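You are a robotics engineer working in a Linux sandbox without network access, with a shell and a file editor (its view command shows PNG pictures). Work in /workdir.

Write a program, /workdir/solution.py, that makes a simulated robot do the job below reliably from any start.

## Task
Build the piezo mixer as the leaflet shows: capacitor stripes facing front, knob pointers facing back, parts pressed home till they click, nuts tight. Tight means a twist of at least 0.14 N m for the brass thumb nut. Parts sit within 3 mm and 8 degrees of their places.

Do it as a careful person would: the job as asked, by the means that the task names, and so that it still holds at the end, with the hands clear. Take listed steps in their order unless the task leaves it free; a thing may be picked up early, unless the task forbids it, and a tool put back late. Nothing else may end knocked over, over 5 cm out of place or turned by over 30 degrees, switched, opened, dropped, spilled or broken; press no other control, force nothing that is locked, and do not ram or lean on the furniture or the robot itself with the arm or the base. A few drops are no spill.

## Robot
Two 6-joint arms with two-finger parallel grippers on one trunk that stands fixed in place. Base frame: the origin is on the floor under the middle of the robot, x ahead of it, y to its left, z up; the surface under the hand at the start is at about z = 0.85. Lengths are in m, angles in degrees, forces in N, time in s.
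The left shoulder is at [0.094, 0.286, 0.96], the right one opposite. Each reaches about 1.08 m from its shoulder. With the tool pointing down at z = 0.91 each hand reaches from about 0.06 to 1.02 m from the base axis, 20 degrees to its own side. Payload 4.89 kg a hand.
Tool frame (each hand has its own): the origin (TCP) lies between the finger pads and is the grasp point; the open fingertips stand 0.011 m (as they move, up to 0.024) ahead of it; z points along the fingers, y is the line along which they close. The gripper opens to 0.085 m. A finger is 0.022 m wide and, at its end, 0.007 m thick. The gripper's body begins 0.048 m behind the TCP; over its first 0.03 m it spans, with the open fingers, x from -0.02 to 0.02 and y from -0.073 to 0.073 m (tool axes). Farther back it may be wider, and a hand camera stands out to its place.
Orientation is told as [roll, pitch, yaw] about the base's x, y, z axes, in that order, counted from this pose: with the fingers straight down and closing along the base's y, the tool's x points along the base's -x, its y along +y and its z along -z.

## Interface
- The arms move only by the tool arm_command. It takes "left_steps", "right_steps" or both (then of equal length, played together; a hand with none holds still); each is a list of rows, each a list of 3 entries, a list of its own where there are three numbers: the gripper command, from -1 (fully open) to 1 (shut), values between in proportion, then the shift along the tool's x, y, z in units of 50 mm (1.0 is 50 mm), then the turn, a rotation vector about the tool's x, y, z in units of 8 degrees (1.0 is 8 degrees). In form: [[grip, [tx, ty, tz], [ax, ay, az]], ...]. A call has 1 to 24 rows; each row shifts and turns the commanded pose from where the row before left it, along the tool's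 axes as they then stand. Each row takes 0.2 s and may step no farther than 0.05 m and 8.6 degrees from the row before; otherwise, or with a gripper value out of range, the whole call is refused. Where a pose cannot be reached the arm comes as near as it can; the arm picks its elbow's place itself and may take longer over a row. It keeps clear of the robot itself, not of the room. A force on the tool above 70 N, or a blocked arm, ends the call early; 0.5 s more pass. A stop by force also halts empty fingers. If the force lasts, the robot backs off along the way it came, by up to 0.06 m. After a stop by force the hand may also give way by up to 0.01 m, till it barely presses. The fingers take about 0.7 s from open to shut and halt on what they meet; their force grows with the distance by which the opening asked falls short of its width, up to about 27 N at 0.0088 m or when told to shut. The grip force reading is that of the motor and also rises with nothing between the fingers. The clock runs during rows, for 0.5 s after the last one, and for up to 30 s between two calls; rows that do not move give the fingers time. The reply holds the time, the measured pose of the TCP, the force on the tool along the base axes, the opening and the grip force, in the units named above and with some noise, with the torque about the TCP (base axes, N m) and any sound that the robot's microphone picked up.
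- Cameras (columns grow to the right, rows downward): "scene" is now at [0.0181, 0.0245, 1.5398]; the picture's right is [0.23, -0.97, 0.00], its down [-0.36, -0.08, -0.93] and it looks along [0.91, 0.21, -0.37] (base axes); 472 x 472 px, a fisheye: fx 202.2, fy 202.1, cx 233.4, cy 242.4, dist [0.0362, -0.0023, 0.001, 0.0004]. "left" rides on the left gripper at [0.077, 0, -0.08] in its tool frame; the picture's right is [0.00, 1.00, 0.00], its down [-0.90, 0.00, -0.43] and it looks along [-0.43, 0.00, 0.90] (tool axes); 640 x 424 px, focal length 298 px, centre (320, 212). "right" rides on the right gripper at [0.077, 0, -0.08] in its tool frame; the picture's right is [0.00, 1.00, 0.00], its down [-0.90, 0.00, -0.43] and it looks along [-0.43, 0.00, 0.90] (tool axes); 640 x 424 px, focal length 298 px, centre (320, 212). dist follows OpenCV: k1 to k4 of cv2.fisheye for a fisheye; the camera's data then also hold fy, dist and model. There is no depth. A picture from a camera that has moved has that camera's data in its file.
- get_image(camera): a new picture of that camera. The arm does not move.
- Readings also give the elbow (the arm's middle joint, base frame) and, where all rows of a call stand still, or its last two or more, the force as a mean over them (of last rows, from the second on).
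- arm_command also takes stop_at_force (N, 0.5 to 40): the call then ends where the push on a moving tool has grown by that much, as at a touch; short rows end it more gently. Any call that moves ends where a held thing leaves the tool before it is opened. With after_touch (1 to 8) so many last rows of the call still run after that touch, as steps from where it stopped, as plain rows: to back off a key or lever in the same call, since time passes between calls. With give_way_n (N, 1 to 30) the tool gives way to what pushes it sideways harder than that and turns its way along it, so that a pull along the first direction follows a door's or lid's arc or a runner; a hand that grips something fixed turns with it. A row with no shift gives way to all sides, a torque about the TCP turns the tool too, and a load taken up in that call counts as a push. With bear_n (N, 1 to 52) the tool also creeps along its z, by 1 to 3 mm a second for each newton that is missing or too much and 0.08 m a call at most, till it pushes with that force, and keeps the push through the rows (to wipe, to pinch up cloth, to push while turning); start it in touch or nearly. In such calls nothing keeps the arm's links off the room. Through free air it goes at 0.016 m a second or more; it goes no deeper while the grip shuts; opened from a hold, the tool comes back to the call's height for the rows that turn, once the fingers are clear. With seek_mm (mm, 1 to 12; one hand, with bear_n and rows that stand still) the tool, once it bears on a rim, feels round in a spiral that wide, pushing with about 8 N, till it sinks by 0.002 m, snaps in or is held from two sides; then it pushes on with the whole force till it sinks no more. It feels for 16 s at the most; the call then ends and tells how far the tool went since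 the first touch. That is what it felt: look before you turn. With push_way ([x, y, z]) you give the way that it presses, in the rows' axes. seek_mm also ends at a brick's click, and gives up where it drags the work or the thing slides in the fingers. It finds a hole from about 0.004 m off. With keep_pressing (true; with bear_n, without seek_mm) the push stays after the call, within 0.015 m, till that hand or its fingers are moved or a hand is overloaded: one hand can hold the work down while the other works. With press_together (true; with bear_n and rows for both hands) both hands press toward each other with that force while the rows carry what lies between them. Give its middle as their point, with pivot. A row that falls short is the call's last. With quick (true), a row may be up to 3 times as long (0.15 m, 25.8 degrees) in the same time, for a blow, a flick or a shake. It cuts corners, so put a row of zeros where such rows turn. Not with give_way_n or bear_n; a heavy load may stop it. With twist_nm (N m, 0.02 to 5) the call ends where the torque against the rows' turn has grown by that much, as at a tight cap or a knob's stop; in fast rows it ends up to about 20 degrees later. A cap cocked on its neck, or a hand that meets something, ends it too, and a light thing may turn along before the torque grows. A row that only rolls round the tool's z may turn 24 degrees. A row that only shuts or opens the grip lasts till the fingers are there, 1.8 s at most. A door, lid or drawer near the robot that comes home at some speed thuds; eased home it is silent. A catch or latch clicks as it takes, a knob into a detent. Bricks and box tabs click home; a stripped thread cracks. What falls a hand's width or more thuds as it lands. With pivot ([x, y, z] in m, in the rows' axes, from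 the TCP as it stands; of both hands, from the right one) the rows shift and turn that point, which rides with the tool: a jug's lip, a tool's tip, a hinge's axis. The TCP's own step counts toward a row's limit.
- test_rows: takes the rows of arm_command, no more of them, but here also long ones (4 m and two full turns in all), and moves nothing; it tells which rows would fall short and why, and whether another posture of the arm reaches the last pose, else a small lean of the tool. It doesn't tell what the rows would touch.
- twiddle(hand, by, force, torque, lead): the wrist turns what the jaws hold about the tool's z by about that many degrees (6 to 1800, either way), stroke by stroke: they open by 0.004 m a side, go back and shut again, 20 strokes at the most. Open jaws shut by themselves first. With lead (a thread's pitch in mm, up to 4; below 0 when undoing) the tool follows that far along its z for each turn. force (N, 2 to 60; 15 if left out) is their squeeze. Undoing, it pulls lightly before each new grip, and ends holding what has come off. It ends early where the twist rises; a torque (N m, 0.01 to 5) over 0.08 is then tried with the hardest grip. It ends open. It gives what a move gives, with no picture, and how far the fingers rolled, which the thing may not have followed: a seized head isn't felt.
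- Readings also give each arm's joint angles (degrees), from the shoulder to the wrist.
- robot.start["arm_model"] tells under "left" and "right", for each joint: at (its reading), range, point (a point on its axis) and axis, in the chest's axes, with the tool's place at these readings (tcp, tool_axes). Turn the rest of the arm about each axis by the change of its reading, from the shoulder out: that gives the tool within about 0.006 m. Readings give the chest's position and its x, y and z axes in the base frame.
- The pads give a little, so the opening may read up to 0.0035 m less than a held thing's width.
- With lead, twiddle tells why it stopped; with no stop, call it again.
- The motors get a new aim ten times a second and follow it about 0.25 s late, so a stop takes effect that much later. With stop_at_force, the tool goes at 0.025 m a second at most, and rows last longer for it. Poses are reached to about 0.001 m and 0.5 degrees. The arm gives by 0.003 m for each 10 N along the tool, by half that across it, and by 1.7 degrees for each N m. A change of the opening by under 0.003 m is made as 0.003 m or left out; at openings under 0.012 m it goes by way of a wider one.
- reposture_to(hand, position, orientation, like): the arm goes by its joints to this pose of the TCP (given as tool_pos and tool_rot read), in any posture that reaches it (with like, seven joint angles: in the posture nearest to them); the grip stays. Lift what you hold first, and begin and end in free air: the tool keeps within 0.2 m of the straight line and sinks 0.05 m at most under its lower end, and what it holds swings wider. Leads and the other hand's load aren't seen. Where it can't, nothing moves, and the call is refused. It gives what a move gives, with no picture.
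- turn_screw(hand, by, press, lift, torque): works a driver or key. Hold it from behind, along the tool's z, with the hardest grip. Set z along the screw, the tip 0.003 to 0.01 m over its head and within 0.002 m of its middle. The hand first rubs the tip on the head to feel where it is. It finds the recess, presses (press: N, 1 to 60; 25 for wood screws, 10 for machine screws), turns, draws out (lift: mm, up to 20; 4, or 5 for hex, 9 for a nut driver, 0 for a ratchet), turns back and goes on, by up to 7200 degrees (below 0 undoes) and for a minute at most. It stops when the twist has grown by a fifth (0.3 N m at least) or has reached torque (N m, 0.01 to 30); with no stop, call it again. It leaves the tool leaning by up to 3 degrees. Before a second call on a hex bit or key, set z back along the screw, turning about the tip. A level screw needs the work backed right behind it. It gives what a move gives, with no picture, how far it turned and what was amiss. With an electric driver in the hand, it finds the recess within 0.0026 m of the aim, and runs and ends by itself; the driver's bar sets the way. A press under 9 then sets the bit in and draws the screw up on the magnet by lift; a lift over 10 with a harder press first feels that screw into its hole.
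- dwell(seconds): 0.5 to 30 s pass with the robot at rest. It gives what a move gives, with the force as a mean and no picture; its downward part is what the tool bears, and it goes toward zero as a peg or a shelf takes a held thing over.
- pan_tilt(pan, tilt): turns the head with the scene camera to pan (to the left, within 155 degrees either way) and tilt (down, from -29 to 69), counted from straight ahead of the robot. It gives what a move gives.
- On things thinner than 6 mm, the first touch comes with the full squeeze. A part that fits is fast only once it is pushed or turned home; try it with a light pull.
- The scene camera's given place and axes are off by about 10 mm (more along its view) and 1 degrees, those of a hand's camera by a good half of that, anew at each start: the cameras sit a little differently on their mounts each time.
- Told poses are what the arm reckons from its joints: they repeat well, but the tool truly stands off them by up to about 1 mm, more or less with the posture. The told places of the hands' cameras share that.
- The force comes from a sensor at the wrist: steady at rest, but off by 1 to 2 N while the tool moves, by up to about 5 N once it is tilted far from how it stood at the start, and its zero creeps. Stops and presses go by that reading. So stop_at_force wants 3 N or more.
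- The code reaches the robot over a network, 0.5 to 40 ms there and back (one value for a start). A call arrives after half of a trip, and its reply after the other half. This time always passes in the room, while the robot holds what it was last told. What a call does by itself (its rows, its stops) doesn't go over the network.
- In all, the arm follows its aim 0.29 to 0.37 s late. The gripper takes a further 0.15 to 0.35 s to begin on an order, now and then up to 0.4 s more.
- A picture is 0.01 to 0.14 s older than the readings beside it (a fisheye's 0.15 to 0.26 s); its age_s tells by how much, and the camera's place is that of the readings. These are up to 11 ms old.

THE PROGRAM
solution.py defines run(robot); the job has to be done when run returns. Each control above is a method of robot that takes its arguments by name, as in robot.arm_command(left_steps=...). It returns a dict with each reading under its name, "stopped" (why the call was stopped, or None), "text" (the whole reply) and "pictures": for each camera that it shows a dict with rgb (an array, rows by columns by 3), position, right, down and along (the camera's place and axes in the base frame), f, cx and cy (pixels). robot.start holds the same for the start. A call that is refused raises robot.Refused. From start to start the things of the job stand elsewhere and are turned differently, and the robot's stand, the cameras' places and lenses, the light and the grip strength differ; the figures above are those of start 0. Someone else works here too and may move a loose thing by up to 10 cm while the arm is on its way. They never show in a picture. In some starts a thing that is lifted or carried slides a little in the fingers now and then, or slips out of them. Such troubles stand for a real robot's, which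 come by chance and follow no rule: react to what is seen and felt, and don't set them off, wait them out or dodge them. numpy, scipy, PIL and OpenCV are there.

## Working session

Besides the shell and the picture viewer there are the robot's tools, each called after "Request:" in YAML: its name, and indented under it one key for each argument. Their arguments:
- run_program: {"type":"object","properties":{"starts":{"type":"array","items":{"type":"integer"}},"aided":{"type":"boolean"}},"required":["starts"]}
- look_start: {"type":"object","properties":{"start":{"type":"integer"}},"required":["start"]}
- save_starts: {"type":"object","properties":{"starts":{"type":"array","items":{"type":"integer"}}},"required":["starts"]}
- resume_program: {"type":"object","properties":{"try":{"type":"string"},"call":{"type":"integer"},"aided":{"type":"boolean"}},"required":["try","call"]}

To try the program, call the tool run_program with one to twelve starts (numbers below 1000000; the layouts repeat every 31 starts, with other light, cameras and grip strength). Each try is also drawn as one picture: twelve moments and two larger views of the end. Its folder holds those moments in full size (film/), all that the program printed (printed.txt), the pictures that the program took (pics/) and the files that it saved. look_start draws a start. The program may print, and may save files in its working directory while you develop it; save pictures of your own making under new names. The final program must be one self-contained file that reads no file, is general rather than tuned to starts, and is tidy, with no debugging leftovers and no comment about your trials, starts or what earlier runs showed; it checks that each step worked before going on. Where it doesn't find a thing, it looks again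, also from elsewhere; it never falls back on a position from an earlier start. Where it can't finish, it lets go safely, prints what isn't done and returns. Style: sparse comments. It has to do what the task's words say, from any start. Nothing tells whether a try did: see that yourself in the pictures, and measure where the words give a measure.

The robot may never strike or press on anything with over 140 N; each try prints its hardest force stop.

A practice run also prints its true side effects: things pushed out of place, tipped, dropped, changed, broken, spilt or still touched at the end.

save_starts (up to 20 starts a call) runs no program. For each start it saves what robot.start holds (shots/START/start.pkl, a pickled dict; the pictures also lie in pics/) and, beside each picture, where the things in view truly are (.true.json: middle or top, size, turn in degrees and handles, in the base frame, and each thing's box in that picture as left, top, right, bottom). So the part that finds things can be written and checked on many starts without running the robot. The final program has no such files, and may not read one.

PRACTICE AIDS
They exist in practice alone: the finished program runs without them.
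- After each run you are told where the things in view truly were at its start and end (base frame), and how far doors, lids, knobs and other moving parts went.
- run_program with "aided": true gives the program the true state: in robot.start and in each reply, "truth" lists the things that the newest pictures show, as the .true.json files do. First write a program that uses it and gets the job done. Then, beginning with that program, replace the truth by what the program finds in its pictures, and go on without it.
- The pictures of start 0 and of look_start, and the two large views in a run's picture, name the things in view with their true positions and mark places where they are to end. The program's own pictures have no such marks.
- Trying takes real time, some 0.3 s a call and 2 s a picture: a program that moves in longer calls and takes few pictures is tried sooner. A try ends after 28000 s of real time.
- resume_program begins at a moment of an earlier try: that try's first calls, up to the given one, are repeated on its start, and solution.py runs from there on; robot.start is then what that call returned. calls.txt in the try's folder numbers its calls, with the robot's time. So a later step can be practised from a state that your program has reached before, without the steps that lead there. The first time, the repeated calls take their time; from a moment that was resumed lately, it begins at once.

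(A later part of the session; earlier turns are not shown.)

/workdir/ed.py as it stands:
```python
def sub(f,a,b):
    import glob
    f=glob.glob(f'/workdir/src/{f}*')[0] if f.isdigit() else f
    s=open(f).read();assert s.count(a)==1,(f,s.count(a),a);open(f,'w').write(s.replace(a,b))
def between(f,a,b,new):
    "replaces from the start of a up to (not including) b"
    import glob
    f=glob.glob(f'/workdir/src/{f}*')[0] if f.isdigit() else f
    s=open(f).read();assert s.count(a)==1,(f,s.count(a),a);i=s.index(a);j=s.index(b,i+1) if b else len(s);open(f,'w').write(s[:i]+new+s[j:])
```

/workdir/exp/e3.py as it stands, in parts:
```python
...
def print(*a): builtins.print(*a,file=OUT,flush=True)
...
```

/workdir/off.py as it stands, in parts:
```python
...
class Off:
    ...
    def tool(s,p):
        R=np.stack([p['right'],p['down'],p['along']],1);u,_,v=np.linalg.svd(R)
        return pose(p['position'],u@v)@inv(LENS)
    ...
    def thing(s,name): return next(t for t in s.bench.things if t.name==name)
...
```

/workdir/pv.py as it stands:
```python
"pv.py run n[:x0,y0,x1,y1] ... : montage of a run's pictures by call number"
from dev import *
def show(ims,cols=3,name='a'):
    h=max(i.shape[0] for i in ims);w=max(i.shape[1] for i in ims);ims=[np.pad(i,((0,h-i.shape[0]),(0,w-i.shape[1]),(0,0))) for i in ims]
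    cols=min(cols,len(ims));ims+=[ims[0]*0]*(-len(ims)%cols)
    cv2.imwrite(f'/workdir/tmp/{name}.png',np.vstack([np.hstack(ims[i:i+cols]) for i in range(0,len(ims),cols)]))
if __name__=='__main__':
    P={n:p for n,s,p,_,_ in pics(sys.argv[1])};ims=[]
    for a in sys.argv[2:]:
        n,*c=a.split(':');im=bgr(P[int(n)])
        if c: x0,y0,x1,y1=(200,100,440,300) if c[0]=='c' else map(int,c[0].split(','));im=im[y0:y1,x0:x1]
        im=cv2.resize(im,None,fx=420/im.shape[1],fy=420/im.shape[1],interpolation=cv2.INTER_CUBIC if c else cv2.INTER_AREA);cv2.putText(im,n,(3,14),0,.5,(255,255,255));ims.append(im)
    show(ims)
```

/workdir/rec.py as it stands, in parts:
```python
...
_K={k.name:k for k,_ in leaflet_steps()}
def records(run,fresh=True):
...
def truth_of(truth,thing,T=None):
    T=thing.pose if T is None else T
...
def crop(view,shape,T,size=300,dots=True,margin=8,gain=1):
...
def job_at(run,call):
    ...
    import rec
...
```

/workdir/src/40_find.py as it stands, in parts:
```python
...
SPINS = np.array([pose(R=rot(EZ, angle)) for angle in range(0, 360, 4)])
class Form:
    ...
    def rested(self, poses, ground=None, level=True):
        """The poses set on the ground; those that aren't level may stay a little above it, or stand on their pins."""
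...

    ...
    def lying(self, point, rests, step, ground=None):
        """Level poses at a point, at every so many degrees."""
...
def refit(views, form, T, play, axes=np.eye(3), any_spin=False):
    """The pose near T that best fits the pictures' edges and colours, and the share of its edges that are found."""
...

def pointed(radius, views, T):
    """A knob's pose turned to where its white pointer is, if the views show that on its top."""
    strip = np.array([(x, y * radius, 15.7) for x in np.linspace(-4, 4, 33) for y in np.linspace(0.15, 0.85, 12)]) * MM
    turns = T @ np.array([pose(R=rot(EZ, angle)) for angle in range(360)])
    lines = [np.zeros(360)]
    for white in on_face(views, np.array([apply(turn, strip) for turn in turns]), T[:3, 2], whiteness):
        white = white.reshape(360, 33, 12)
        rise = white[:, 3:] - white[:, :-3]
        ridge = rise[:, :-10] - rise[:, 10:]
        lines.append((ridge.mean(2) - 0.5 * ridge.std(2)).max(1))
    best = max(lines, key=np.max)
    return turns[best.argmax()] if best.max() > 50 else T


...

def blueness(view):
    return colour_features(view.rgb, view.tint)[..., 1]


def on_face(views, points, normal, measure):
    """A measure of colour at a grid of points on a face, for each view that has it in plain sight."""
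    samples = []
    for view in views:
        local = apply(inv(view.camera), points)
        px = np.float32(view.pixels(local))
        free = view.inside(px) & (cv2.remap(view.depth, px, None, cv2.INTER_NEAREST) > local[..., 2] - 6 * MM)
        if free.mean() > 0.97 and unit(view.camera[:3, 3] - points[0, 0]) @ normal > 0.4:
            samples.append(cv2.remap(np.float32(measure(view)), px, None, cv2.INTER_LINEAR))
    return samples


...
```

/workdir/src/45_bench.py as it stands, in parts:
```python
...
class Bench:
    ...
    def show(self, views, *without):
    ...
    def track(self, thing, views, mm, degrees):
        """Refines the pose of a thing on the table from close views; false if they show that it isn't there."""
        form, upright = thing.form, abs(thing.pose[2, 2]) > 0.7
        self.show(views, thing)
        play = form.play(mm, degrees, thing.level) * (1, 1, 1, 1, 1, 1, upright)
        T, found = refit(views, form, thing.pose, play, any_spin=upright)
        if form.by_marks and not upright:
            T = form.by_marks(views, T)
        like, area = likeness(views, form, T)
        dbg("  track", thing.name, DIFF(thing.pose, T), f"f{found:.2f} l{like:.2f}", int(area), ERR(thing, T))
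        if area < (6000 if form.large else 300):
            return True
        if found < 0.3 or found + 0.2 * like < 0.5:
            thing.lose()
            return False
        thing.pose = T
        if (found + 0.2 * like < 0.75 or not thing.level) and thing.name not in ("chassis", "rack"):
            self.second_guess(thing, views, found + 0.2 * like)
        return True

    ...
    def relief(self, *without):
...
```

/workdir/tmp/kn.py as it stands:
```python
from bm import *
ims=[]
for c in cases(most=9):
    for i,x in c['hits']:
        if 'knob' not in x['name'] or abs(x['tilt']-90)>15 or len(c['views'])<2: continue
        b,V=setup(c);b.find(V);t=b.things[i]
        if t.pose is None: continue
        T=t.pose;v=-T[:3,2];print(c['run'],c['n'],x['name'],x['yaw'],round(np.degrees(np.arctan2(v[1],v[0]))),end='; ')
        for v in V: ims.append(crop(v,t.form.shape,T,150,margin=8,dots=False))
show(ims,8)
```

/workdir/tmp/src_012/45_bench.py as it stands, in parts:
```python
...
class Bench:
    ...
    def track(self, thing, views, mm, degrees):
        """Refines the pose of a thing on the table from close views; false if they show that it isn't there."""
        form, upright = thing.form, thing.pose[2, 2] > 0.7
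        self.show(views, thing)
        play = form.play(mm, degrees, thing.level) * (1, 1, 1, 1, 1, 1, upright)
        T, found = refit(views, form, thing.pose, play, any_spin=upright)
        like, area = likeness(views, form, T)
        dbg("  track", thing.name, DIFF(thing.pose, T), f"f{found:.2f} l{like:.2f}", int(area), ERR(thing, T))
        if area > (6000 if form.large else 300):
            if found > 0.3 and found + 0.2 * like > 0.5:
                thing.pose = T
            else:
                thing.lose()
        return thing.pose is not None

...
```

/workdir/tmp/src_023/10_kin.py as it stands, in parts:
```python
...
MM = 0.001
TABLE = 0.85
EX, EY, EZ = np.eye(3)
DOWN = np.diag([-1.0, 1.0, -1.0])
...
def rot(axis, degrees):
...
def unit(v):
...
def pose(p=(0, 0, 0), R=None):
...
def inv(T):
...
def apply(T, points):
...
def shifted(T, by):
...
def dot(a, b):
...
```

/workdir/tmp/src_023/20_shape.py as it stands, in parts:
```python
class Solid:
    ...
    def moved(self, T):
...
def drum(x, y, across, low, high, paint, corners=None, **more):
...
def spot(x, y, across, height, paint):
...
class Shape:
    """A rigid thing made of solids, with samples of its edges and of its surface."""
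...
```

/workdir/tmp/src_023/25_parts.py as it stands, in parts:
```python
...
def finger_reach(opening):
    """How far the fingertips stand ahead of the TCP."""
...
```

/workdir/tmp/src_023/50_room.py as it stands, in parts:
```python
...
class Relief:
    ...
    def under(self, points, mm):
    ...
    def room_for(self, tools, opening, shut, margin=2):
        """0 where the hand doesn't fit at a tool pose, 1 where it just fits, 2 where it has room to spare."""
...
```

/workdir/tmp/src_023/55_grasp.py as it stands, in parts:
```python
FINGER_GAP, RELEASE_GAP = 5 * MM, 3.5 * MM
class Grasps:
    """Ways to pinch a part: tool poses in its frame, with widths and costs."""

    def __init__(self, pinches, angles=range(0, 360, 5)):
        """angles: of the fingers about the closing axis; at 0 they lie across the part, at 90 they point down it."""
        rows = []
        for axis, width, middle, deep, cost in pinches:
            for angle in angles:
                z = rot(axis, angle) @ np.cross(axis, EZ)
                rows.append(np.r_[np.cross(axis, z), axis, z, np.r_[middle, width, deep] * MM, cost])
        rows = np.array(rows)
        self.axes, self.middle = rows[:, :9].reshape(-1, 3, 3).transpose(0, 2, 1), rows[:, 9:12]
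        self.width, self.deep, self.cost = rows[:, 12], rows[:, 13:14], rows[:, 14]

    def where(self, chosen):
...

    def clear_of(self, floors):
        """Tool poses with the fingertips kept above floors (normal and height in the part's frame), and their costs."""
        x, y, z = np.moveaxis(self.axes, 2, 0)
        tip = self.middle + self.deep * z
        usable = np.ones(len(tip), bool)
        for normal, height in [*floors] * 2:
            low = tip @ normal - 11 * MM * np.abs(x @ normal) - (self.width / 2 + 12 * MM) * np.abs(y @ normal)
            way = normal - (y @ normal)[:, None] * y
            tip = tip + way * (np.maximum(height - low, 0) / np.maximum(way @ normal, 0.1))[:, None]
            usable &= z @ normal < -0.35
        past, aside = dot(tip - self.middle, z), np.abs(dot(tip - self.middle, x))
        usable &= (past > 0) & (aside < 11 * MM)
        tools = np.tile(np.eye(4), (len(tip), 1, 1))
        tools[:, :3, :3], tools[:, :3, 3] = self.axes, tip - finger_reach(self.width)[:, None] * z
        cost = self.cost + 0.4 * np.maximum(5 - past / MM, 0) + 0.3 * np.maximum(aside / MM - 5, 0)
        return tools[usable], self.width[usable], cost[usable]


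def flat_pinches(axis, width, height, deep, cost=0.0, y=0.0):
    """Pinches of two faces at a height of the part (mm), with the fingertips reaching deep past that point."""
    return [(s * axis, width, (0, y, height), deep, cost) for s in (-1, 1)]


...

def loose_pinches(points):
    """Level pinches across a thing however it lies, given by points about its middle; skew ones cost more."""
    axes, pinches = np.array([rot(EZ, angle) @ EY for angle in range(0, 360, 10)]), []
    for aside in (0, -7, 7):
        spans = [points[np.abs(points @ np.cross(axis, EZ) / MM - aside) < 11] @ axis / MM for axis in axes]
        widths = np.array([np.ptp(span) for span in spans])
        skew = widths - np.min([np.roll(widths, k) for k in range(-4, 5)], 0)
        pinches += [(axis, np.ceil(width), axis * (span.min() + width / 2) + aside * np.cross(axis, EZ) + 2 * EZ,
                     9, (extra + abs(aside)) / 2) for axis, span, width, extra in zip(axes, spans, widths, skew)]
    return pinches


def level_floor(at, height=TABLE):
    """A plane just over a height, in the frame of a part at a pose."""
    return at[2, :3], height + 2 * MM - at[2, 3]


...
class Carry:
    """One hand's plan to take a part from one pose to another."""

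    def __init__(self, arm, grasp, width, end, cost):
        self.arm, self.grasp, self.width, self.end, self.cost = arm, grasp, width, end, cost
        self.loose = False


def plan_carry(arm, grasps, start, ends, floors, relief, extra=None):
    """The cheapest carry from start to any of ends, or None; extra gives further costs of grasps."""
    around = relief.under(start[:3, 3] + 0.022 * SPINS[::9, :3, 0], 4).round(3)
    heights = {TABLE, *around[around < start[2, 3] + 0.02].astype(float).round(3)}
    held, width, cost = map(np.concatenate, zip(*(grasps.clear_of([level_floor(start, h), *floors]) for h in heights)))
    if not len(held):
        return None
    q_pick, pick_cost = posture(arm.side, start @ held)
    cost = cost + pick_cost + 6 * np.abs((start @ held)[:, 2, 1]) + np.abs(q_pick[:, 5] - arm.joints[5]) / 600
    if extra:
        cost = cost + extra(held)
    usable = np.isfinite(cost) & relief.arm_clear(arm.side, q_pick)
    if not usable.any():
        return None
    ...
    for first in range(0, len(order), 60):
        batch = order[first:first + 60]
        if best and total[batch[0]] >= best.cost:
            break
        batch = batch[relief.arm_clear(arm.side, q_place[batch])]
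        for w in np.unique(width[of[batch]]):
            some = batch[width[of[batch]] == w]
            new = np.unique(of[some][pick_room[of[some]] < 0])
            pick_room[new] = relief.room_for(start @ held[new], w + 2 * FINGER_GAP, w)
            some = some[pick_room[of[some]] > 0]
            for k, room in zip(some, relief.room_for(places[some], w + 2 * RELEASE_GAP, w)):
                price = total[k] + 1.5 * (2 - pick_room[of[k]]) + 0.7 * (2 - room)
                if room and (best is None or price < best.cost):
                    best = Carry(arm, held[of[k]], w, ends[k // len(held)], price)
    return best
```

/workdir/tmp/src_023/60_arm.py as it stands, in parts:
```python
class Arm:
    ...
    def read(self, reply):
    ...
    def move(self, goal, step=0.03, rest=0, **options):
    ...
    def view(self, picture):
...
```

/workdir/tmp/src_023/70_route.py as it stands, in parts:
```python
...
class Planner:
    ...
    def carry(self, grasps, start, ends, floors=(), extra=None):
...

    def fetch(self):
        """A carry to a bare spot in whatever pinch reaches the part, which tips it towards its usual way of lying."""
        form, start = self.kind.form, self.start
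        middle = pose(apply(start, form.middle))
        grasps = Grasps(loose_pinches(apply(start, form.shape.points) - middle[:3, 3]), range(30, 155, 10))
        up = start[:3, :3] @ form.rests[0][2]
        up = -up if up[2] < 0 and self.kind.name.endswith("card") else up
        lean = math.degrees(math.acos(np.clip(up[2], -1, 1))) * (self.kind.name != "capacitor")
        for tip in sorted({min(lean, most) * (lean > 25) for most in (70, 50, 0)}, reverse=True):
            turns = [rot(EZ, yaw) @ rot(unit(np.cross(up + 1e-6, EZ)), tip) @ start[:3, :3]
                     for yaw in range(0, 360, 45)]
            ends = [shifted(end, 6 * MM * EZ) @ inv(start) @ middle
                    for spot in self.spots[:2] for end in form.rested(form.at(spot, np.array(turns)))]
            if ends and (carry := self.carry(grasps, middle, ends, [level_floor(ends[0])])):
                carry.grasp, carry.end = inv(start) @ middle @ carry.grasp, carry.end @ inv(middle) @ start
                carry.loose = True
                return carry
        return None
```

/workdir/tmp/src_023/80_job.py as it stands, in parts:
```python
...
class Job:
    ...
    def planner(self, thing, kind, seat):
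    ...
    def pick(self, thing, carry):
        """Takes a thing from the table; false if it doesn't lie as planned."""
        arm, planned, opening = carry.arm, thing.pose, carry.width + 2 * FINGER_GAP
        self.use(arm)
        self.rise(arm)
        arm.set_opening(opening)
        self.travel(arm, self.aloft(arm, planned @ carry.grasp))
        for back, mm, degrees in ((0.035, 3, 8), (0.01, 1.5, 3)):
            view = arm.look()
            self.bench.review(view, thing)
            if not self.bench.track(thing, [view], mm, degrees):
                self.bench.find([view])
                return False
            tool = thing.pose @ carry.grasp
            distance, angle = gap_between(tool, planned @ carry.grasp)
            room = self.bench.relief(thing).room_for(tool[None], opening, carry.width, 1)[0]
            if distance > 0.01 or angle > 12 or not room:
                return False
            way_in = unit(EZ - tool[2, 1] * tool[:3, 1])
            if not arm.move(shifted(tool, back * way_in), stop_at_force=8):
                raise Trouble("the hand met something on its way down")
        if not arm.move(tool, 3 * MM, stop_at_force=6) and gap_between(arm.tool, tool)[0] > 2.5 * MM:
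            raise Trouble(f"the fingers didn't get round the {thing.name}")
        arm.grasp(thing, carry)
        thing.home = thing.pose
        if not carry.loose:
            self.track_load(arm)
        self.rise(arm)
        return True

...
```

View /workdir/tmp/a.png

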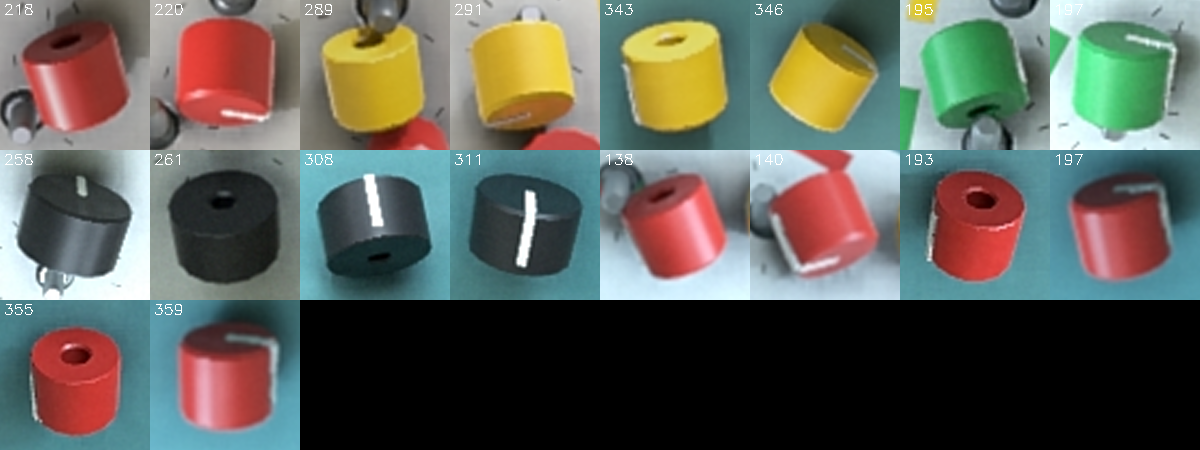

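```bash
cd /workdir && export OMP_NUM_THREADS=1 PYTHONPATH=/workdir:$PYTHONPATH && python - <<'E'
from ed import *
sub('40','''def pointed(radius, views, T):
    """A knob's pose turned to where its white pointer is, if the views show that on its top."""
''','''def bore_down(radius, views, T):
    """A knob's pose, turned end for end if the views show its dark bore and its white pointer swapped."""
    face, votes = np.array([[(x, y, 0) for x in range(-7, 8)] for y in range(-7, 8)]) * radius * MM / 13, 0
    for end, height in ((1, 15.7 * MM), (-1, 0)):
        for light in on_face(views, apply(T, face + height * EZ), end * T[:3, 2], lightness):
            votes += end * (np.percentile(light, (2, 50, 98)) @ (1, -2, 1))
    VOTES.append(votes)
    return T if votes > -0.2 else T @ pose(15.6 * MM * EZ, rot(EY, 180))


VOTES = []
def pointed(radius, views, T):
    """A knob's pose, right way up and turned to where its white pointer is, if the views show that on its top."""
    T = bore_down(radius, views, T)
''')
sub('40','''def blueness(view):''','''def lightness(view):
    return np.log((view.rgb.min(2) + 20) * (view.rgb.max(2) + 20))


def blueness(view):''')
sub('45','''        form, upright = thing.form, abs(thing.pose[2, 2]) > 0.7
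        self.show(views, thing)
        play = form.play(mm, degrees, thing.level) * (1, 1, 1, 1, 1, 1, upright)
''','''        form, upright = thing.form, thing.pose[2, 2] > 0.7
        self.show(views, thing)
        turn_shows = not form.spin or thing.pose[2, 2] > -0.7
        play = form.play(mm, degrees, thing.level) * (1, 1, 1, 1, 1, turn_shows, upright)
''')
E
cat > tmp/kv.py <<'E'
from rec import *
import dev
for run in sorted(glob.glob('runs/022_*')+glob.glob('runs/024_start1[02]')+glob.glob('runs/024_start20'))[int(sys.argv[1])::2]:
    run=run[5:];out=[]
    for n,name,b,args,truth,tn in records(run):
        if name=='track' and 'knob' in tn:
            a=args();t=a[0];x=truth_of(truth,t);b.show(a[1],t)
            if not x: continue
            T=refit(a[1],t.form,t.pose,t.form.play(3,8,t.level))[0];dev.VOTES.clear();t.form.by_marks(a[1],T)
            out.append(f"{dev.VOTES[0]:.1f}"+('' if x['tilt']<5 and T[2,2]>.9 else f"({np.degrees(np.arccos(T[2,2].clip(-1,1))):.0f}/{x['tilt']})"))
    print(run,*out,flush=True)
E
(python tmp/kv.py 0 & python tmp/kv.py 1; wait); python tmp/kn.py
```

```text
022_start63 1.4 1.5 0.8 1.2 1.6 1.5 1.3 1.1 2.3 2.6
022_start66 1.0 1.2 1.1 1.2 0.9 0.8 0.7 0.7 2.4 2.0
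022_start72 1.1 1.2 1.3 1.3 1.3 1.5 1.3 1.4 2.5 2.5
022_start70 1.0 1.3 0.5 0.6 1.3 1.5 1.1 1.1 2.2 2.1
022_start76 0.9 0.8 0.6 0.6 1.6 1.6 0.9 0.9 2.5 2.3
022_start74 1.1 1.1 1.4 1.2 1.7 1.7 1.4 1.5 2.4 2.2
022_start85 1.4 1.4 1.3 1.3 1.5 1.5 1.3 1.2 2.3 2.4
022_start79 1.5 1.4 1.2 1.3 1.2 1.7 1.7 1.4 1.5 2.4 2.4
022_start89 1.4 1.3 0.3 0.2 1.6 1.6 1.1 1.3 2.5 2.5
022_start90 1.5 1.5 1.3 1.2 1.4 1.3 1.5 1.4 2.3 2.2 2.0 2.4
024_start10 1.2 1.2 1.4(90/90) 1.5(90/90) 1.5(90/90) 1.3 1.3 1.2 1.2 0.0(0/90) 0.0(90/90) 0.0(90/90) 2.2(180/180) 2.0(180/180) 1.5(180/180) 2.5(180/180) 2.3(180/180) 0.0(90/90) 0.0(90/90) 1.1 1.2
024_start12 1.6 1.5 1.3(90/90) 1.3(90/90) 1.3(90/90) 1.2 1.3 2.5 2.4 -1.5(90/90) -1.6(90/90) 2.2(180/180) 0.0(180/180) 2.6(90/90) 2.6(90/90) 2.5 2.3
024_start20 1.2 1.3 0.0(90/90) 0.0(90/90) 1.3(180/180) 2.3(180/180) 2.1(180/180) 2.1(180/180) 2.2(180/180) 2.2(180/180) -1.3(90/90) -1.3(90/90) 2.2(180/180) 2.6(180/180) 2.1(180/180) 2.5(180/180) 2.3(180/180) 2.4(180/180) 2.5(180/180) 2.4(180/180) 2.6(180/180) 2.3(180/180) 2.1(180/180) -1.6(0/180) -1.6(0/180) 2.2(180/180) 2.0(180/180) -1.3(90/90) -1.4(90/90) -0.9(0/180)
024_start10 220 red level knob 167.0 76; 024_start10 291 yellow level knob -41.0 49; 024_start10 346 yellow level knob 119.0 -151; 024_start12 197 green level knob -156.0 -66; 024_start12 261 large black knob -85.0 -175; 024_start12 311 large black knob -60.0 30; 024_start20 140 red level knob -128.0 145; 024_start20 197 red level knob -179.0 -87; 024_start20 359 red level knob 151.0 -118; 
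```

```bash
cd /workdir && export OMP_NUM_THREADS=1 PYTHONPATH=/workdir:$PYTHONPATH && python - <<'E'
from ed import *
sub('40','    VOTES.append(votes)\n','');sub('40','VOTES = []\n','')
s=open('tmp/kn.py').read().replace("crop(v,t.form.shape,T,150,margin=8,dots=False)","crop(v,Shape([spot(0,0,8,15.7,'white').moved(pose(R=np.eye(3))),drum(0,0,20,0,15,'red',seen=False)],.5,5),T,150,margin=10)")
open('tmp/kn.py','w').write(s)
E
python tmp/kn.py
```

```text
024_start10 220 red level knob 167.0 76; 024_start10 291 yellow level knob -41.0 49; 024_start10 346 yellow level knob 119.0 -151; 024_start12 197 green level knob -156.0 -66; 024_start12 261 large black knob -85.0 -175; 024_start12 311 large black knob -60.0 30; 024_start20 140 red level knob -128.0 145; 024_start20 197 red level knob -179.0 -87; 024_start20 359 red level knob 151.0 -118; 
```

View /workdir/tmp/a.png

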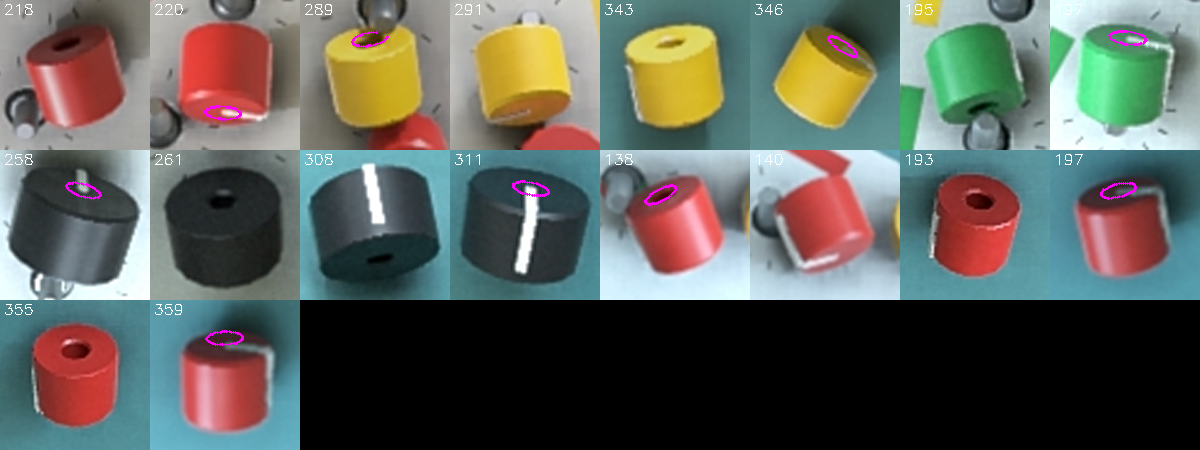

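```bash
cd /workdir && export OMP_NUM_THREADS=1 PYTHONPATH=/workdir:$PYTHONPATH && python - <<'E'
from ed import *
sub('40','@ normal > 0.4:','@ normal > 0.28:')
E
python tmp/kn.py
```

```text
024_start10 220 red level knob 167.0 76; 024_start10 291 yellow level knob -41.0 -131; 024_start10 346 yellow level knob 119.0 -151; 024_start12 197 green level knob -156.0 -66; 024_start12 261 large black knob -85.0 -175; 024_start12 311 large black knob -60.0 30; 024_start20 140 red level knob -128.0 -37; 024_start20 197 red level knob -179.0 -87; 024_start20 359 red level knob 151.0 -118; 
```

```bash
cd /workdir && export OMP_NUM_THREADS=1 PYTHONPATH=/workdir:$PYTHONPATH && cp -r src tmp/src_024b && python - <<'E'
from ed import *
sub('55','''    """Ways to pinch a part: tool poses in its frame, with widths and costs."""

''','''    """Ways to pinch a part: tool poses in its frame, with widths and costs."""

    gap, margin = FINGER_GAP, 2

''')
sub('55','''    def clear_of(self, floors):''','''    def choices(self, start, floors, relief):
        """Tool poses, widths and costs for the part at a pose, at the depths that its surroundings suggest."""
        around = relief.under(start[:3, 3] + 0.022 * SPINS[::9, :3, 0], 4).round(3)
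        heights = {TABLE, *around[around < start[2, 3] + 0.02].astype(float).round(3)}
        return map(np.concatenate, zip(*(self.clear_of([level_floor(start, h), *floors]) for h in heights)))

    def clear_of(self, floors):''')
sub('55','''    around = relief.under(start[:3, 3] + 0.022 * SPINS[::9, :3, 0], 4).round(3)
    heights = {TABLE, *around[around < start[2, 3] + 0.02].astype(float).round(3)}
    held, width, cost = map(np.concatenate, zip(*(grasps.clear_of([level_floor(start, h), *floors]) for h in heights)))
    if not len(held):''','''    held, width, cost = grasps.choices(start, floors, relief)
    if not len(held):''')
between('55','def loose_pinches','def level_floor','')
sub('55','''def flat_pinches(''','''class LooseGrasps:
    """All pinches of a thing at a pose for which the hand has room, judged by how its surface meets the pads."""

    def __init__(self, form, start, relief, gap, margin):
        self.gap, self.margin = gap, margin
        tools, width, cost = map(np.concatenate, zip(*self.pinches(form, start)))
        order, kept = np.argsort(cost)[:np.count_nonzero(cost < 9)], []
        for w in np.unique(width[order]):
            some = order[width[order] == w][:600]
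            for back in (0, 0.015, 0.035):
                some = some[relief.room_for(shifted(tools[some], back * way_in(tools[some])), w + 2 * gap, w, margin) > 0]
            kept += list(some[:60])
        self.found = inv(start) @ tools[kept], width[kept], cost[kept]

    def choices(self, *_):
        return self.found

    @staticmethod
    def pinches(form, start):
        angles = itertools.product(range(-60, 61, 15), range(-24, 25, 8), range(0, 180, 10))
        turns = Rotation.from_euler("yxz", list(angles), degrees=True).as_matrix() @ DOWN
        axes, skin = np.float32(start[:3, :3].T @ turns), np.float32(form.shape.skin)
        local, facing = np.float32((skin[:, :3] - form.middle) / MM) @ axes, (skin[:, 3:6] @ axes)[..., 1]
        x, y, z = np.moveaxis(local, 2, 0)
        for aside, deep in itertools.product((-14, -7, 0, 7, 14), (5, 8, 12, 18)):
            strip = np.abs(x - aside) < 10
            tip = np.where(strip, z, 99).min(1) + deep
            between, sides = strip & (z < tip[:, None] - 1), []
            for s in (1, -1):
                out = np.where(between, s * y, -99)
                touch = np.exp(2 * (out - out.max(1, keepdims=True))) * skin[:, 6]
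                touch /= touch.sum(1, keepdims=True)
                sides.append((out.max(1), np.einsum("np,npk->nk", touch, local), s * dot(touch, facing)))
            (left, a, square_a), (right, b, square_b) = sides
            width = np.ceil((left + right) / 2).clip(1, 30) * 2
            cost = (8 * (2 - square_a - square_b) + 6 * np.linalg.norm((a - b)[:, ::2], axis=1) / (width + 8)
                    + 0.7 * np.maximum(5 - tip + np.maximum(a[:, 2], b[:, 2]), 0)
                    + np.linalg.norm((a + b)[:, ::2], axis=1) / 14 + 99 * (tip > 50))
            tcp = np.c_[0 * tip + aside, (left - right) / 2, tip - finger_reach(width * MM) / MM] * MM
            tools = np.tile(pose(apply(start, form.middle)), (len(turns), 1, 1))
            tools[:, :3, :3] = turns
            tools = shifted(tools, np.einsum("nij,nj->ni", turns, tcp))
            for turn in (0, 180):
                yield tools @ pose(R=rot(EZ, turn)), width * MM, cost + 2 * np.linalg.norm(turns[:, :2, 2], axis=1)


def way_in(tools):
    """The steepest direction away from a grasp that keeps the thing midway between the fingers."""
    return unit(EZ - tools[..., 2:3, 1] * tools[..., :3, 1])


def flat_pinches(''')
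sub('55','w + 2 * FINGER_GAP, w)','w + 2 * grasps.gap, w, grasps.margin)')
sub('55','Carry(arm, held[of[k]], w, ends[k // len(held)], price)','Carry(arm, grasps, held[of[k]], w, ends[k // len(held)], price)')
sub('55','''    def __init__(self, arm, grasp, width, end, cost):''','''    def __init__(self, arm, grasps, grasp, width, end, cost):''')
sub('55','        self.loose = False\n','        self.gap, self.loose = grasps.gap, isinstance(grasps, LooseGrasps)\n')
between('70','    def fetch(self)',None,'''    def fetch(self, gap=FINGER_GAP, margin=2):
        """A carry to a bare spot in whatever pinch reaches the part, which tips it towards its usual way of lying."""
        form, start = self.kind.form, self.start
        grasps, up = LooseGrasps(form, start, self.relief, gap, margin), start[:3, :3] @ form.rests[0][2]
        up = -up if up[2] < 0 and self.kind.name.endswith("card") else up
        lean = math.degrees(math.acos(np.clip(up[2], -1, 1))) * (self.kind.name != "capacitor")
        for tip in sorted({min(lean, most) * (lean > 25) for most in (70, 50, 0)}, reverse=True):
            turns = [rot(EZ, yaw) @ rot(unit(np.cross(up + 1e-6, EZ)), tip) @ start[:3, :3]
                     for yaw in range(0, 360, 45)]
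            ends = [shifted(end, 6 * MM * EZ)
                    for spot in self.spots[:2] for end in form.rested(form.at(spot, np.array(turns)))]
            if ends and (carry := self.carry(grasps, start, ends)):
                return carry
        return self.fetch(3 * MM, 1) if margin > 1 else None
''')
sub('80','carry.width + 2 * FINGER_GAP\n','carry.width + 2 * carry.gap\n')
sub('80','''            room = self.bench.relief(thing).room_for(tool[None], opening, carry.width, 1)[0]
''','''            room = carry.gap < FINGER_GAP or self.bench.relief(thing).room_for(tool[None], opening, carry.width, 1)[0]
''')
sub('80','''            way_in = unit(EZ - tool[2, 1] * tool[:3, 1])
            if not arm.move(shifted(tool, back * way_in), stop''','''            if not arm.move(shifted(tool, back * way_in(tool)), stop''')
E
sed -n 1,75p src/10_kin.py; sed -n 60,75p rec.py
cat > tmp/lg.py <<'E'
"fetch plans for recorded odd poses"
from rec import *
from rec import _K
def at(run,call,name):
    job,truth=job_at(run,call);b=job.bench
    ts=[t for t in b.things if t.name==name and t.pose is not None];t=max(ts,key=lambda t:t.askew)
    t0=time.process_time();c=job.planner(t,_K[name],np.eye(4)).fetch()
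    M=inv(job.mixer.pose)
    if c is None: print(run,call,name,'None',f'{time.process_time()-t0:.1f}s');return job,t,c
    G=M@t.pose@c.grasp
    print(run,call,name,c.arm.side,f'cost {c.cost:.1f} gap {c.gap/MM:.0f} w {c.width/MM:.0f} tip',(apply(G,(0,0,finger_reach(c.width)))/MM).round(1),'part',(apply(M,t.middle)/MM).round(1),'z',G[:3,2],'y',G[:3,1],f'{time.process_time()-t0:.1f}s')
    return job,t,c
if __name__=='__main__':
    for a in (('024_start14',162,'yellow card'),('024_start14',150,'yellow card'),('024_start16',459,'blue card'),('024_start16',440,'blue card'),('024_start24',380,'green card'),('024_start24',395,'green card')): at(*a)
E
python tmp/lg.py
```

```text
import copy
import functools
import itertools
import math

import cv2
import numpy as np
from scipy.optimize import linear_sum_assignment
from scipy.spatial.transform import Rotation

MM = 0.001
TABLE = 0.85
EX, EY, EZ = np.eye(3)
DOWN = np.diag([-1.0, 1.0, -1.0])
SIDE = {"left": 1, "right": -1}
JOINT_LOW = np.array([-165, -90, 10, 15, 20, -171])
JOINT_HIGH = np.array([165, 107, 158, 240, 160, 171])


class Trouble(Exception):
    """A step didn't go as planned."""


def rot(axis, degrees):
    return cv2.Rodrigues(np.asarray(axis, float) * math.radians(degrees))[0]


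def rotvec(R):
    return Rotation.from_matrix(R).as_rotvec(degrees=True)


def unit(v):
    return v / (np.linalg.norm(v, axis=-1, keepdims=True) + 1e-12)


def pose(p=(0, 0, 0), R=None):
    T = np.eye(4)
    T[:3, 3] = p
    if R is not None:
        T[:3, :3] = R
    return T


def inv(T):
    return pose(-T[:3, :3].T @ T[:3, 3], T[:3, :3].T)


def apply(T, points):
    return np.asarray(points) @ T[:3, :3].T + T[:3, 3]


def shifted(T, by):
    T = np.array(T)
    T[..., :3, 3] += by
    return T


def gap_between(A, B):
    """How far apart two poses are, in m and degrees."""
    return np.linalg.norm(A[:3, 3] - B[:3, 3]), np.linalg.norm(rotvec(A[:3, :3].T @ B[:3, :3]))


def line(A, B, step=0.04, turn=7.5):
    """Poses from A (left out) to B."""
    distance, angle = gap_between(A, B)
    count = max(1, math.ceil(distance / step), math.ceil(angle / turn))
    axis = rotvec(A[:3, :3].T @ B[:3, :3])
    return [pose(A[:3, 3] + t * (B[:3, 3] - A[:3, 3]), A[:3, :3] @ rot(axis, t))
            for t in np.arange(1, count + 1) / count]


def dot(a, b):
    return (a * b).sum(-1)


        thing,route,final=job.plan(_K[k.name],seat)
        print(call,thing.name,final,[(c.arm.side,round(float(c.cost),1),c.loose,(thing.pose@c.grasp)[:3,2].round(1),c.end[2,:3].round(1)) for c in route],round(time.time()-t,1),'s')
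    except Trouble as e: print(call,e,round(time.time()-t,1),'s')
    return job
024_start14 162 yellow card left cost 9.1 gap 3 w 42 tip [-48.4   3.2  26.6] part [-54.2   0.3  29.4] z [-0.22 -0.13 -0.97] y [-0.5   0.87 -0.  ] 3.2s
024_start14 150 yellow card left cost 9.2 gap 5 w 44 tip [-43.    8.6  25.3] part [-54.   -0.1  29.5] z [ 0.09 -0.11 -0.99] y [-0.64  0.76 -0.14] 1.3s
024_start16 459 blue card left cost 13.3 gap 5 w 30 tip [24.1 13.9 35.3] part [17.5  1.2 31.5] z [ 0.37 -0.05 -0.93] y [ 0.6  -0.75  0.28] 1.1s
024_start16 440 blue card left cost 12.5 gap 5 w 44 tip [10.6  1.  32. ] part [17.5  1.5 30.8] z [-0.22 -0.3  -0.93] y [ 0.14 -0.95  0.28] 1.1s
024_start24 380 green card left cost 10.9 gap 5 w 16 tip [ -8.6 -12.7  49.1] part [-19.2 -25.7  36.6] z [-0.  0. -1.] y [-1.   0.1  0. ] 1.3s
024_start24 395 green card left cost 10.8 gap 5 w 16 tip [ -8.8 -13.2  48.9] part [-19.2 -26.2  36.5] z [-0.  0. -1.] y [-1.   0.1  0. ] 1.0s
```

```bash
cd /workdir && export OMP_NUM_THREADS=1 PYTHONPATH=/workdir:$PYTHONPATH && python - <<'E'
from ed import *
between('55','class LooseGrasps','def way_in','''class LooseGrasps:
    """The best of the pinches for which the hand has room at a thing, however that lies."""

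    def __init__(self, form, start, relief, gap, margin):
        self.gap, self.margin = gap, margin
        tools, width, cost = map(np.concatenate, zip(*all_pinches(form, start)))
        order, kept = np.argsort(cost)[:np.count_nonzero(cost < 7)], []
        for w in np.unique(width[order]):
            some = order[width[order] == w][:4000]
            for back in (0, 0.015, 0.035):
                on_the_way = shifted(tools[some], back * way_in(tools[some]))
                some = some[relief.room_for(on_the_way, w + 2 * gap, w, margin) > 0]
            kept += list(some[:60])
        self.found = inv(start) @ tools[kept], width[kept], cost[kept]

    def choices(self, *_):
        return self.found


def all_pinches(form, start):
    """Tool poses about a thing, with widths, and with costs for slanted, skew, shallow or off-centre contact."""
    angles = itertools.product(range(-60, 61, 15), range(-24, 25, 6), range(0, 180, 10))
    turns = Rotation.from_euler("yxz", list(angles), degrees=True).as_matrix() @ DOWN
    axes, skin = np.float32(start[:3, :3].T @ turns), np.float32(form.shape.skin)
    x, y, z = np.moveaxis(np.float32((skin[:, :3] - form.middle) / MM) @ axes, 2, 0).copy()
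    facing, tools = (skin[:, 3:6] @ axes)[..., 1], np.array([pose(apply(start, form.middle), turn) for turn in turns])
    for aside, deep in itertools.product(range(-15, 16, 5), range(5, 20, 2)):
        strip = np.abs(x - aside) < 10
        tip = np.where(strip, z, 99).min(1) + deep
        between, sides = strip & (z < tip[:, None] - 1), []
        for s in (1, -1):
            out = np.where(between, s * y, -99)
            touch = np.exp(2 * np.maximum(out - out.max(1, keepdims=True), -9)) * skin[:, 6]
            touch /= touch.sum(1, keepdims=True)
            middle = np.c_[dot(touch, x), dot(touch, z)]
            extent = np.sqrt(np.abs(np.c_[dot(touch, x**2), dot(touch, z**2)] - middle**2))
            sides.append((out.max(1), middle, extent, s * dot(touch, facing)))
        reach, middle, extent, square = map(np.array, zip(*sides))
        width = np.ceil(reach.mean(0)).clip(1, 30) * 2
        skew = np.linalg.norm(np.maximum(np.abs(middle[0] - middle[1]) - extent.sum(0), 0), axis=1) / width
        cost = (8 * (1 - square.mean(0)) + 25 * skew + np.maximum(5 - tip + middle[..., 1].max(0), 0)
                + np.linalg.norm(middle.mean(0), axis=1) / 8 + 2 * np.linalg.norm(turns[:, :2, 2], axis=1))
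        tcp = np.c_[0 * tip + aside, (reach[0] - reach[1]) / 2, tip - finger_reach(width * MM) / MM] * MM
        for turn in (0, 180):
            yield shifted(tools, np.einsum("nij,nj->ni", turns, tcp)) @ pose(R=rot(EZ, turn)), width * MM, cost


''')
s=open('tmp/lg.py').read().replace("    if c is None:","""    for gap,m in ((.005,2),(.003,1)):
        g=LooseGrasps(t.form,t.pose,b.relief(t),gap,m).found
        for k in np.argsort(g[2])[:5:2]:
            G=M@t.pose@g[0][k];print('   ',m,len(g[2]),f'{g[2][k]:.1f} w{g[1][k]/MM:.0f}',(apply(G,(0,0,finger_reach(g[1][k])))/MM).round(1),G[:3,2],G[:3,1])
    if c is None:""")
open('tmp/lg.py','w').write(s)
E
python tmp/lg.py
```

```text
    2 18 5.7 w38 [-45.3  12.4  27.7] [ 0.  0. -1.] [ 0.77 -0.64  0.  ]
    2 18 5.8 w44 [-46.4  13.3  24. ] [ 0.08 -0.07 -0.99] [-0.76  0.64 -0.1 ]
    2 18 5.8 w38 [-41.8   8.8  29.7] [ 0.  0. -1.] [ 0.64 -0.77  0.  ]
    1 65 4.3 w44 [-46.   13.   24.7] [ 0.16 -0.13 -0.98] [-0.75  0.63 -0.21]
    1 65 4.5 w42 [-42.6   9.8  24.6] [ 0.07 -0.08 -0.99] [-0.64  0.76 -0.1 ]
    1 65 5.0 w44 [-45.4   5.1  24.9] [ 0.05 -0.09 -0.99] [-0.5   0.86 -0.1 ]
024_start14 162 yellow card left cost 7.3 gap 5 w 38 tip [-45.3  12.4  27.7] part [-54.2   0.3  29.4] z [ 0.  0. -1.] y [-0.77  0.64 -0.  ] 10.5s
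    2 8 5.9 w42 [-46.5  13.2  25.9] [ 0.16 -0.13 -0.98] [ 0.75 -0.63  0.21]
    2 8 6.4 w44 [-49.6   2.4  28.6] [-0.17 -0.22 -0.96] [-0.5   0.86 -0.1 ]
    2 8 6.5 w28 [-43.2  10.   33.5] [ 0.27  0.04 -0.96] [-0.5   0.86 -0.1 ]
    1 70 3.3 w44 [-45.4   5.   24.1] [ 0.05 -0.09 -0.99] [-0.5   0.86 -0.1 ]
    1 70 3.9 w42 [-39.1   7.1  26.2] [ 0.27  0.04 -0.96] [-0.5   0.86 -0.1 ]
    1 70 4.7 w42 [-46.1  12.9  24. ] [ 0.16 -0.13 -0.98] [-0.75  0.63 -0.21]
024_start14 150 yellow card left cost 9.1 gap 5 w 42 tip [-46.5  13.2  25.9] part [-54.   -0.1  29.5] z [ 0.16 -0.13 -0.98] y [-0.75  0.63 -0.21] 9.2s
    2 8 5.8 w38 [29.6 10.1 31.5] [ 0.06 -0.08 -0.99] [-0.62  0.78 -0.1 ]
    2 8 6.5 w28 [25.  14.6 35.3] [ 0.33  0.   -0.94] [-0.61  0.77 -0.21]
    2 8 6.8 w42 [26.7  3.2 27.9] [-0.18 -0.27 -0.94] [-0.31  0.93 -0.21]
    1 170 3.3 w44 [28.7  4.1 27.2] [ 0.31 -0.11 -0.94] [ 0.31 -0.93  0.21]
    1 170 3.7 w44 [28.   4.4 29.1] [ 0.31 -0.11 -0.94] [-0.31  0.93 -0.21]
    1 170 3.7 w42 [27.5  2.9 25.5] [ 0.07 -0.2  -0.98] [ 0.31 -0.93  0.21]
024_start16 459 blue card left cost 6.6 gap 5 w 38 tip [29.6 10.1 31.5] part [17.5  1.2 31.5] z [ 0.06 -0.08 -0.99] y [ 0.62 -0.78  0.1 ] 8.3s
    2 2 5.8 w38 [29.7 10.3 30.8] [ 0.06 -0.08 -0.99] [-0.62  0.78 -0.1 ]
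    1 142 3.6 w42 [27.5  3.2 24.8] [ 0.07 -0.2  -0.98] [-0.31  0.93 -0.21]
    1 142 3.7 w44 [28.1  4.6 28.4] [ 0.31 -0.11 -0.94] [ 0.31 -0.93  0.21]
    1 142 3.9 w46 [23.3  3.6 27. ] [ 0.31 -0.11 -0.94] [ 0.31 -0.93  0.21]
024_start16 440 blue card left cost 6.6 gap 5 w 38 tip [29.7 10.3 30.8] part [17.5  1.5 30.8] z [ 0.06 -0.08 -0.99] y [ 0.62 -0.78  0.1 ] 8.2s
    2 234 3.3 w14 [-14.4 -20.1  38.4] [-0.46 -0.33 -0.82] [-0.86  0.41  0.31]
    2 234 3.4 w14 [-14.  -19.1  40.3] [-0.53 -0.3  -0.79] [ 0.82 -0.4  -0.41]
    2 234 3.4 w14 [-13.2 -15.9  36. ] [-0.46 -0.33 -0.82] [ 0.86 -0.41 -0.31]
    1 318 3.0 w14 [-13.  -16.7  37.6] [-0.38 -0.1  -0.92] [ 0.86 -0.41 -0.31]
    1 318 3.0 w14 [-12.  -12.1  38. ] [-0.3   0.08 -0.95] [ 0.92 -0.26 -0.31]
    1 318 3.1 w14 [-12.2 -16.5  39.4] [-0.38 -0.1  -0.92] [ 0.86 -0.41 -0.31]
024_start24 380 green card left cost 11.4 gap 5 w 16 tip [-11.9 -10.1  44.1] part [-19.2 -25.7  36.6] z [-0.21 -0.02 -0.98] y [-0.98 -0.07  0.21] 8.5s
    2 216 3.4 w14 [-14.1 -19.7  40.1] [-0.53 -0.3  -0.79] [-0.82  0.4   0.41]
    2 216 3.4 w14 [-13.6 -20.   39.9] [-0.46 -0.33 -0.82] [ 0.86 -0.41 -0.31]
    2 216 3.5 w14 [-12.4 -11.9  36. ] [-0.36 -0.17 -0.92] [ 0.92 -0.26 -0.31]
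    1 346 3.0 w14 [-12.2 -12.6  37.7] [-0.3   0.08 -0.95] [-0.92  0.26  0.31]
    1 346 3.1 w14 [-12.5 -17.   39.2] [-0.38 -0.1  -0.92] [-0.86  0.41  0.31]
    1 346 3.1 w14 [-11.6 -12.8  39.6] [-0.3   0.08 -0.95] [ 0.92 -0.26 -0.31]
024_start24 395 green card left cost 11.0 gap 5 w 16 tip [-12.1 -10.6  43.8] part [-19.2 -26.2  36.5] z [-0.21 -0.02 -0.98] y [-0.98 -0.07  0.21] 7.6s
```

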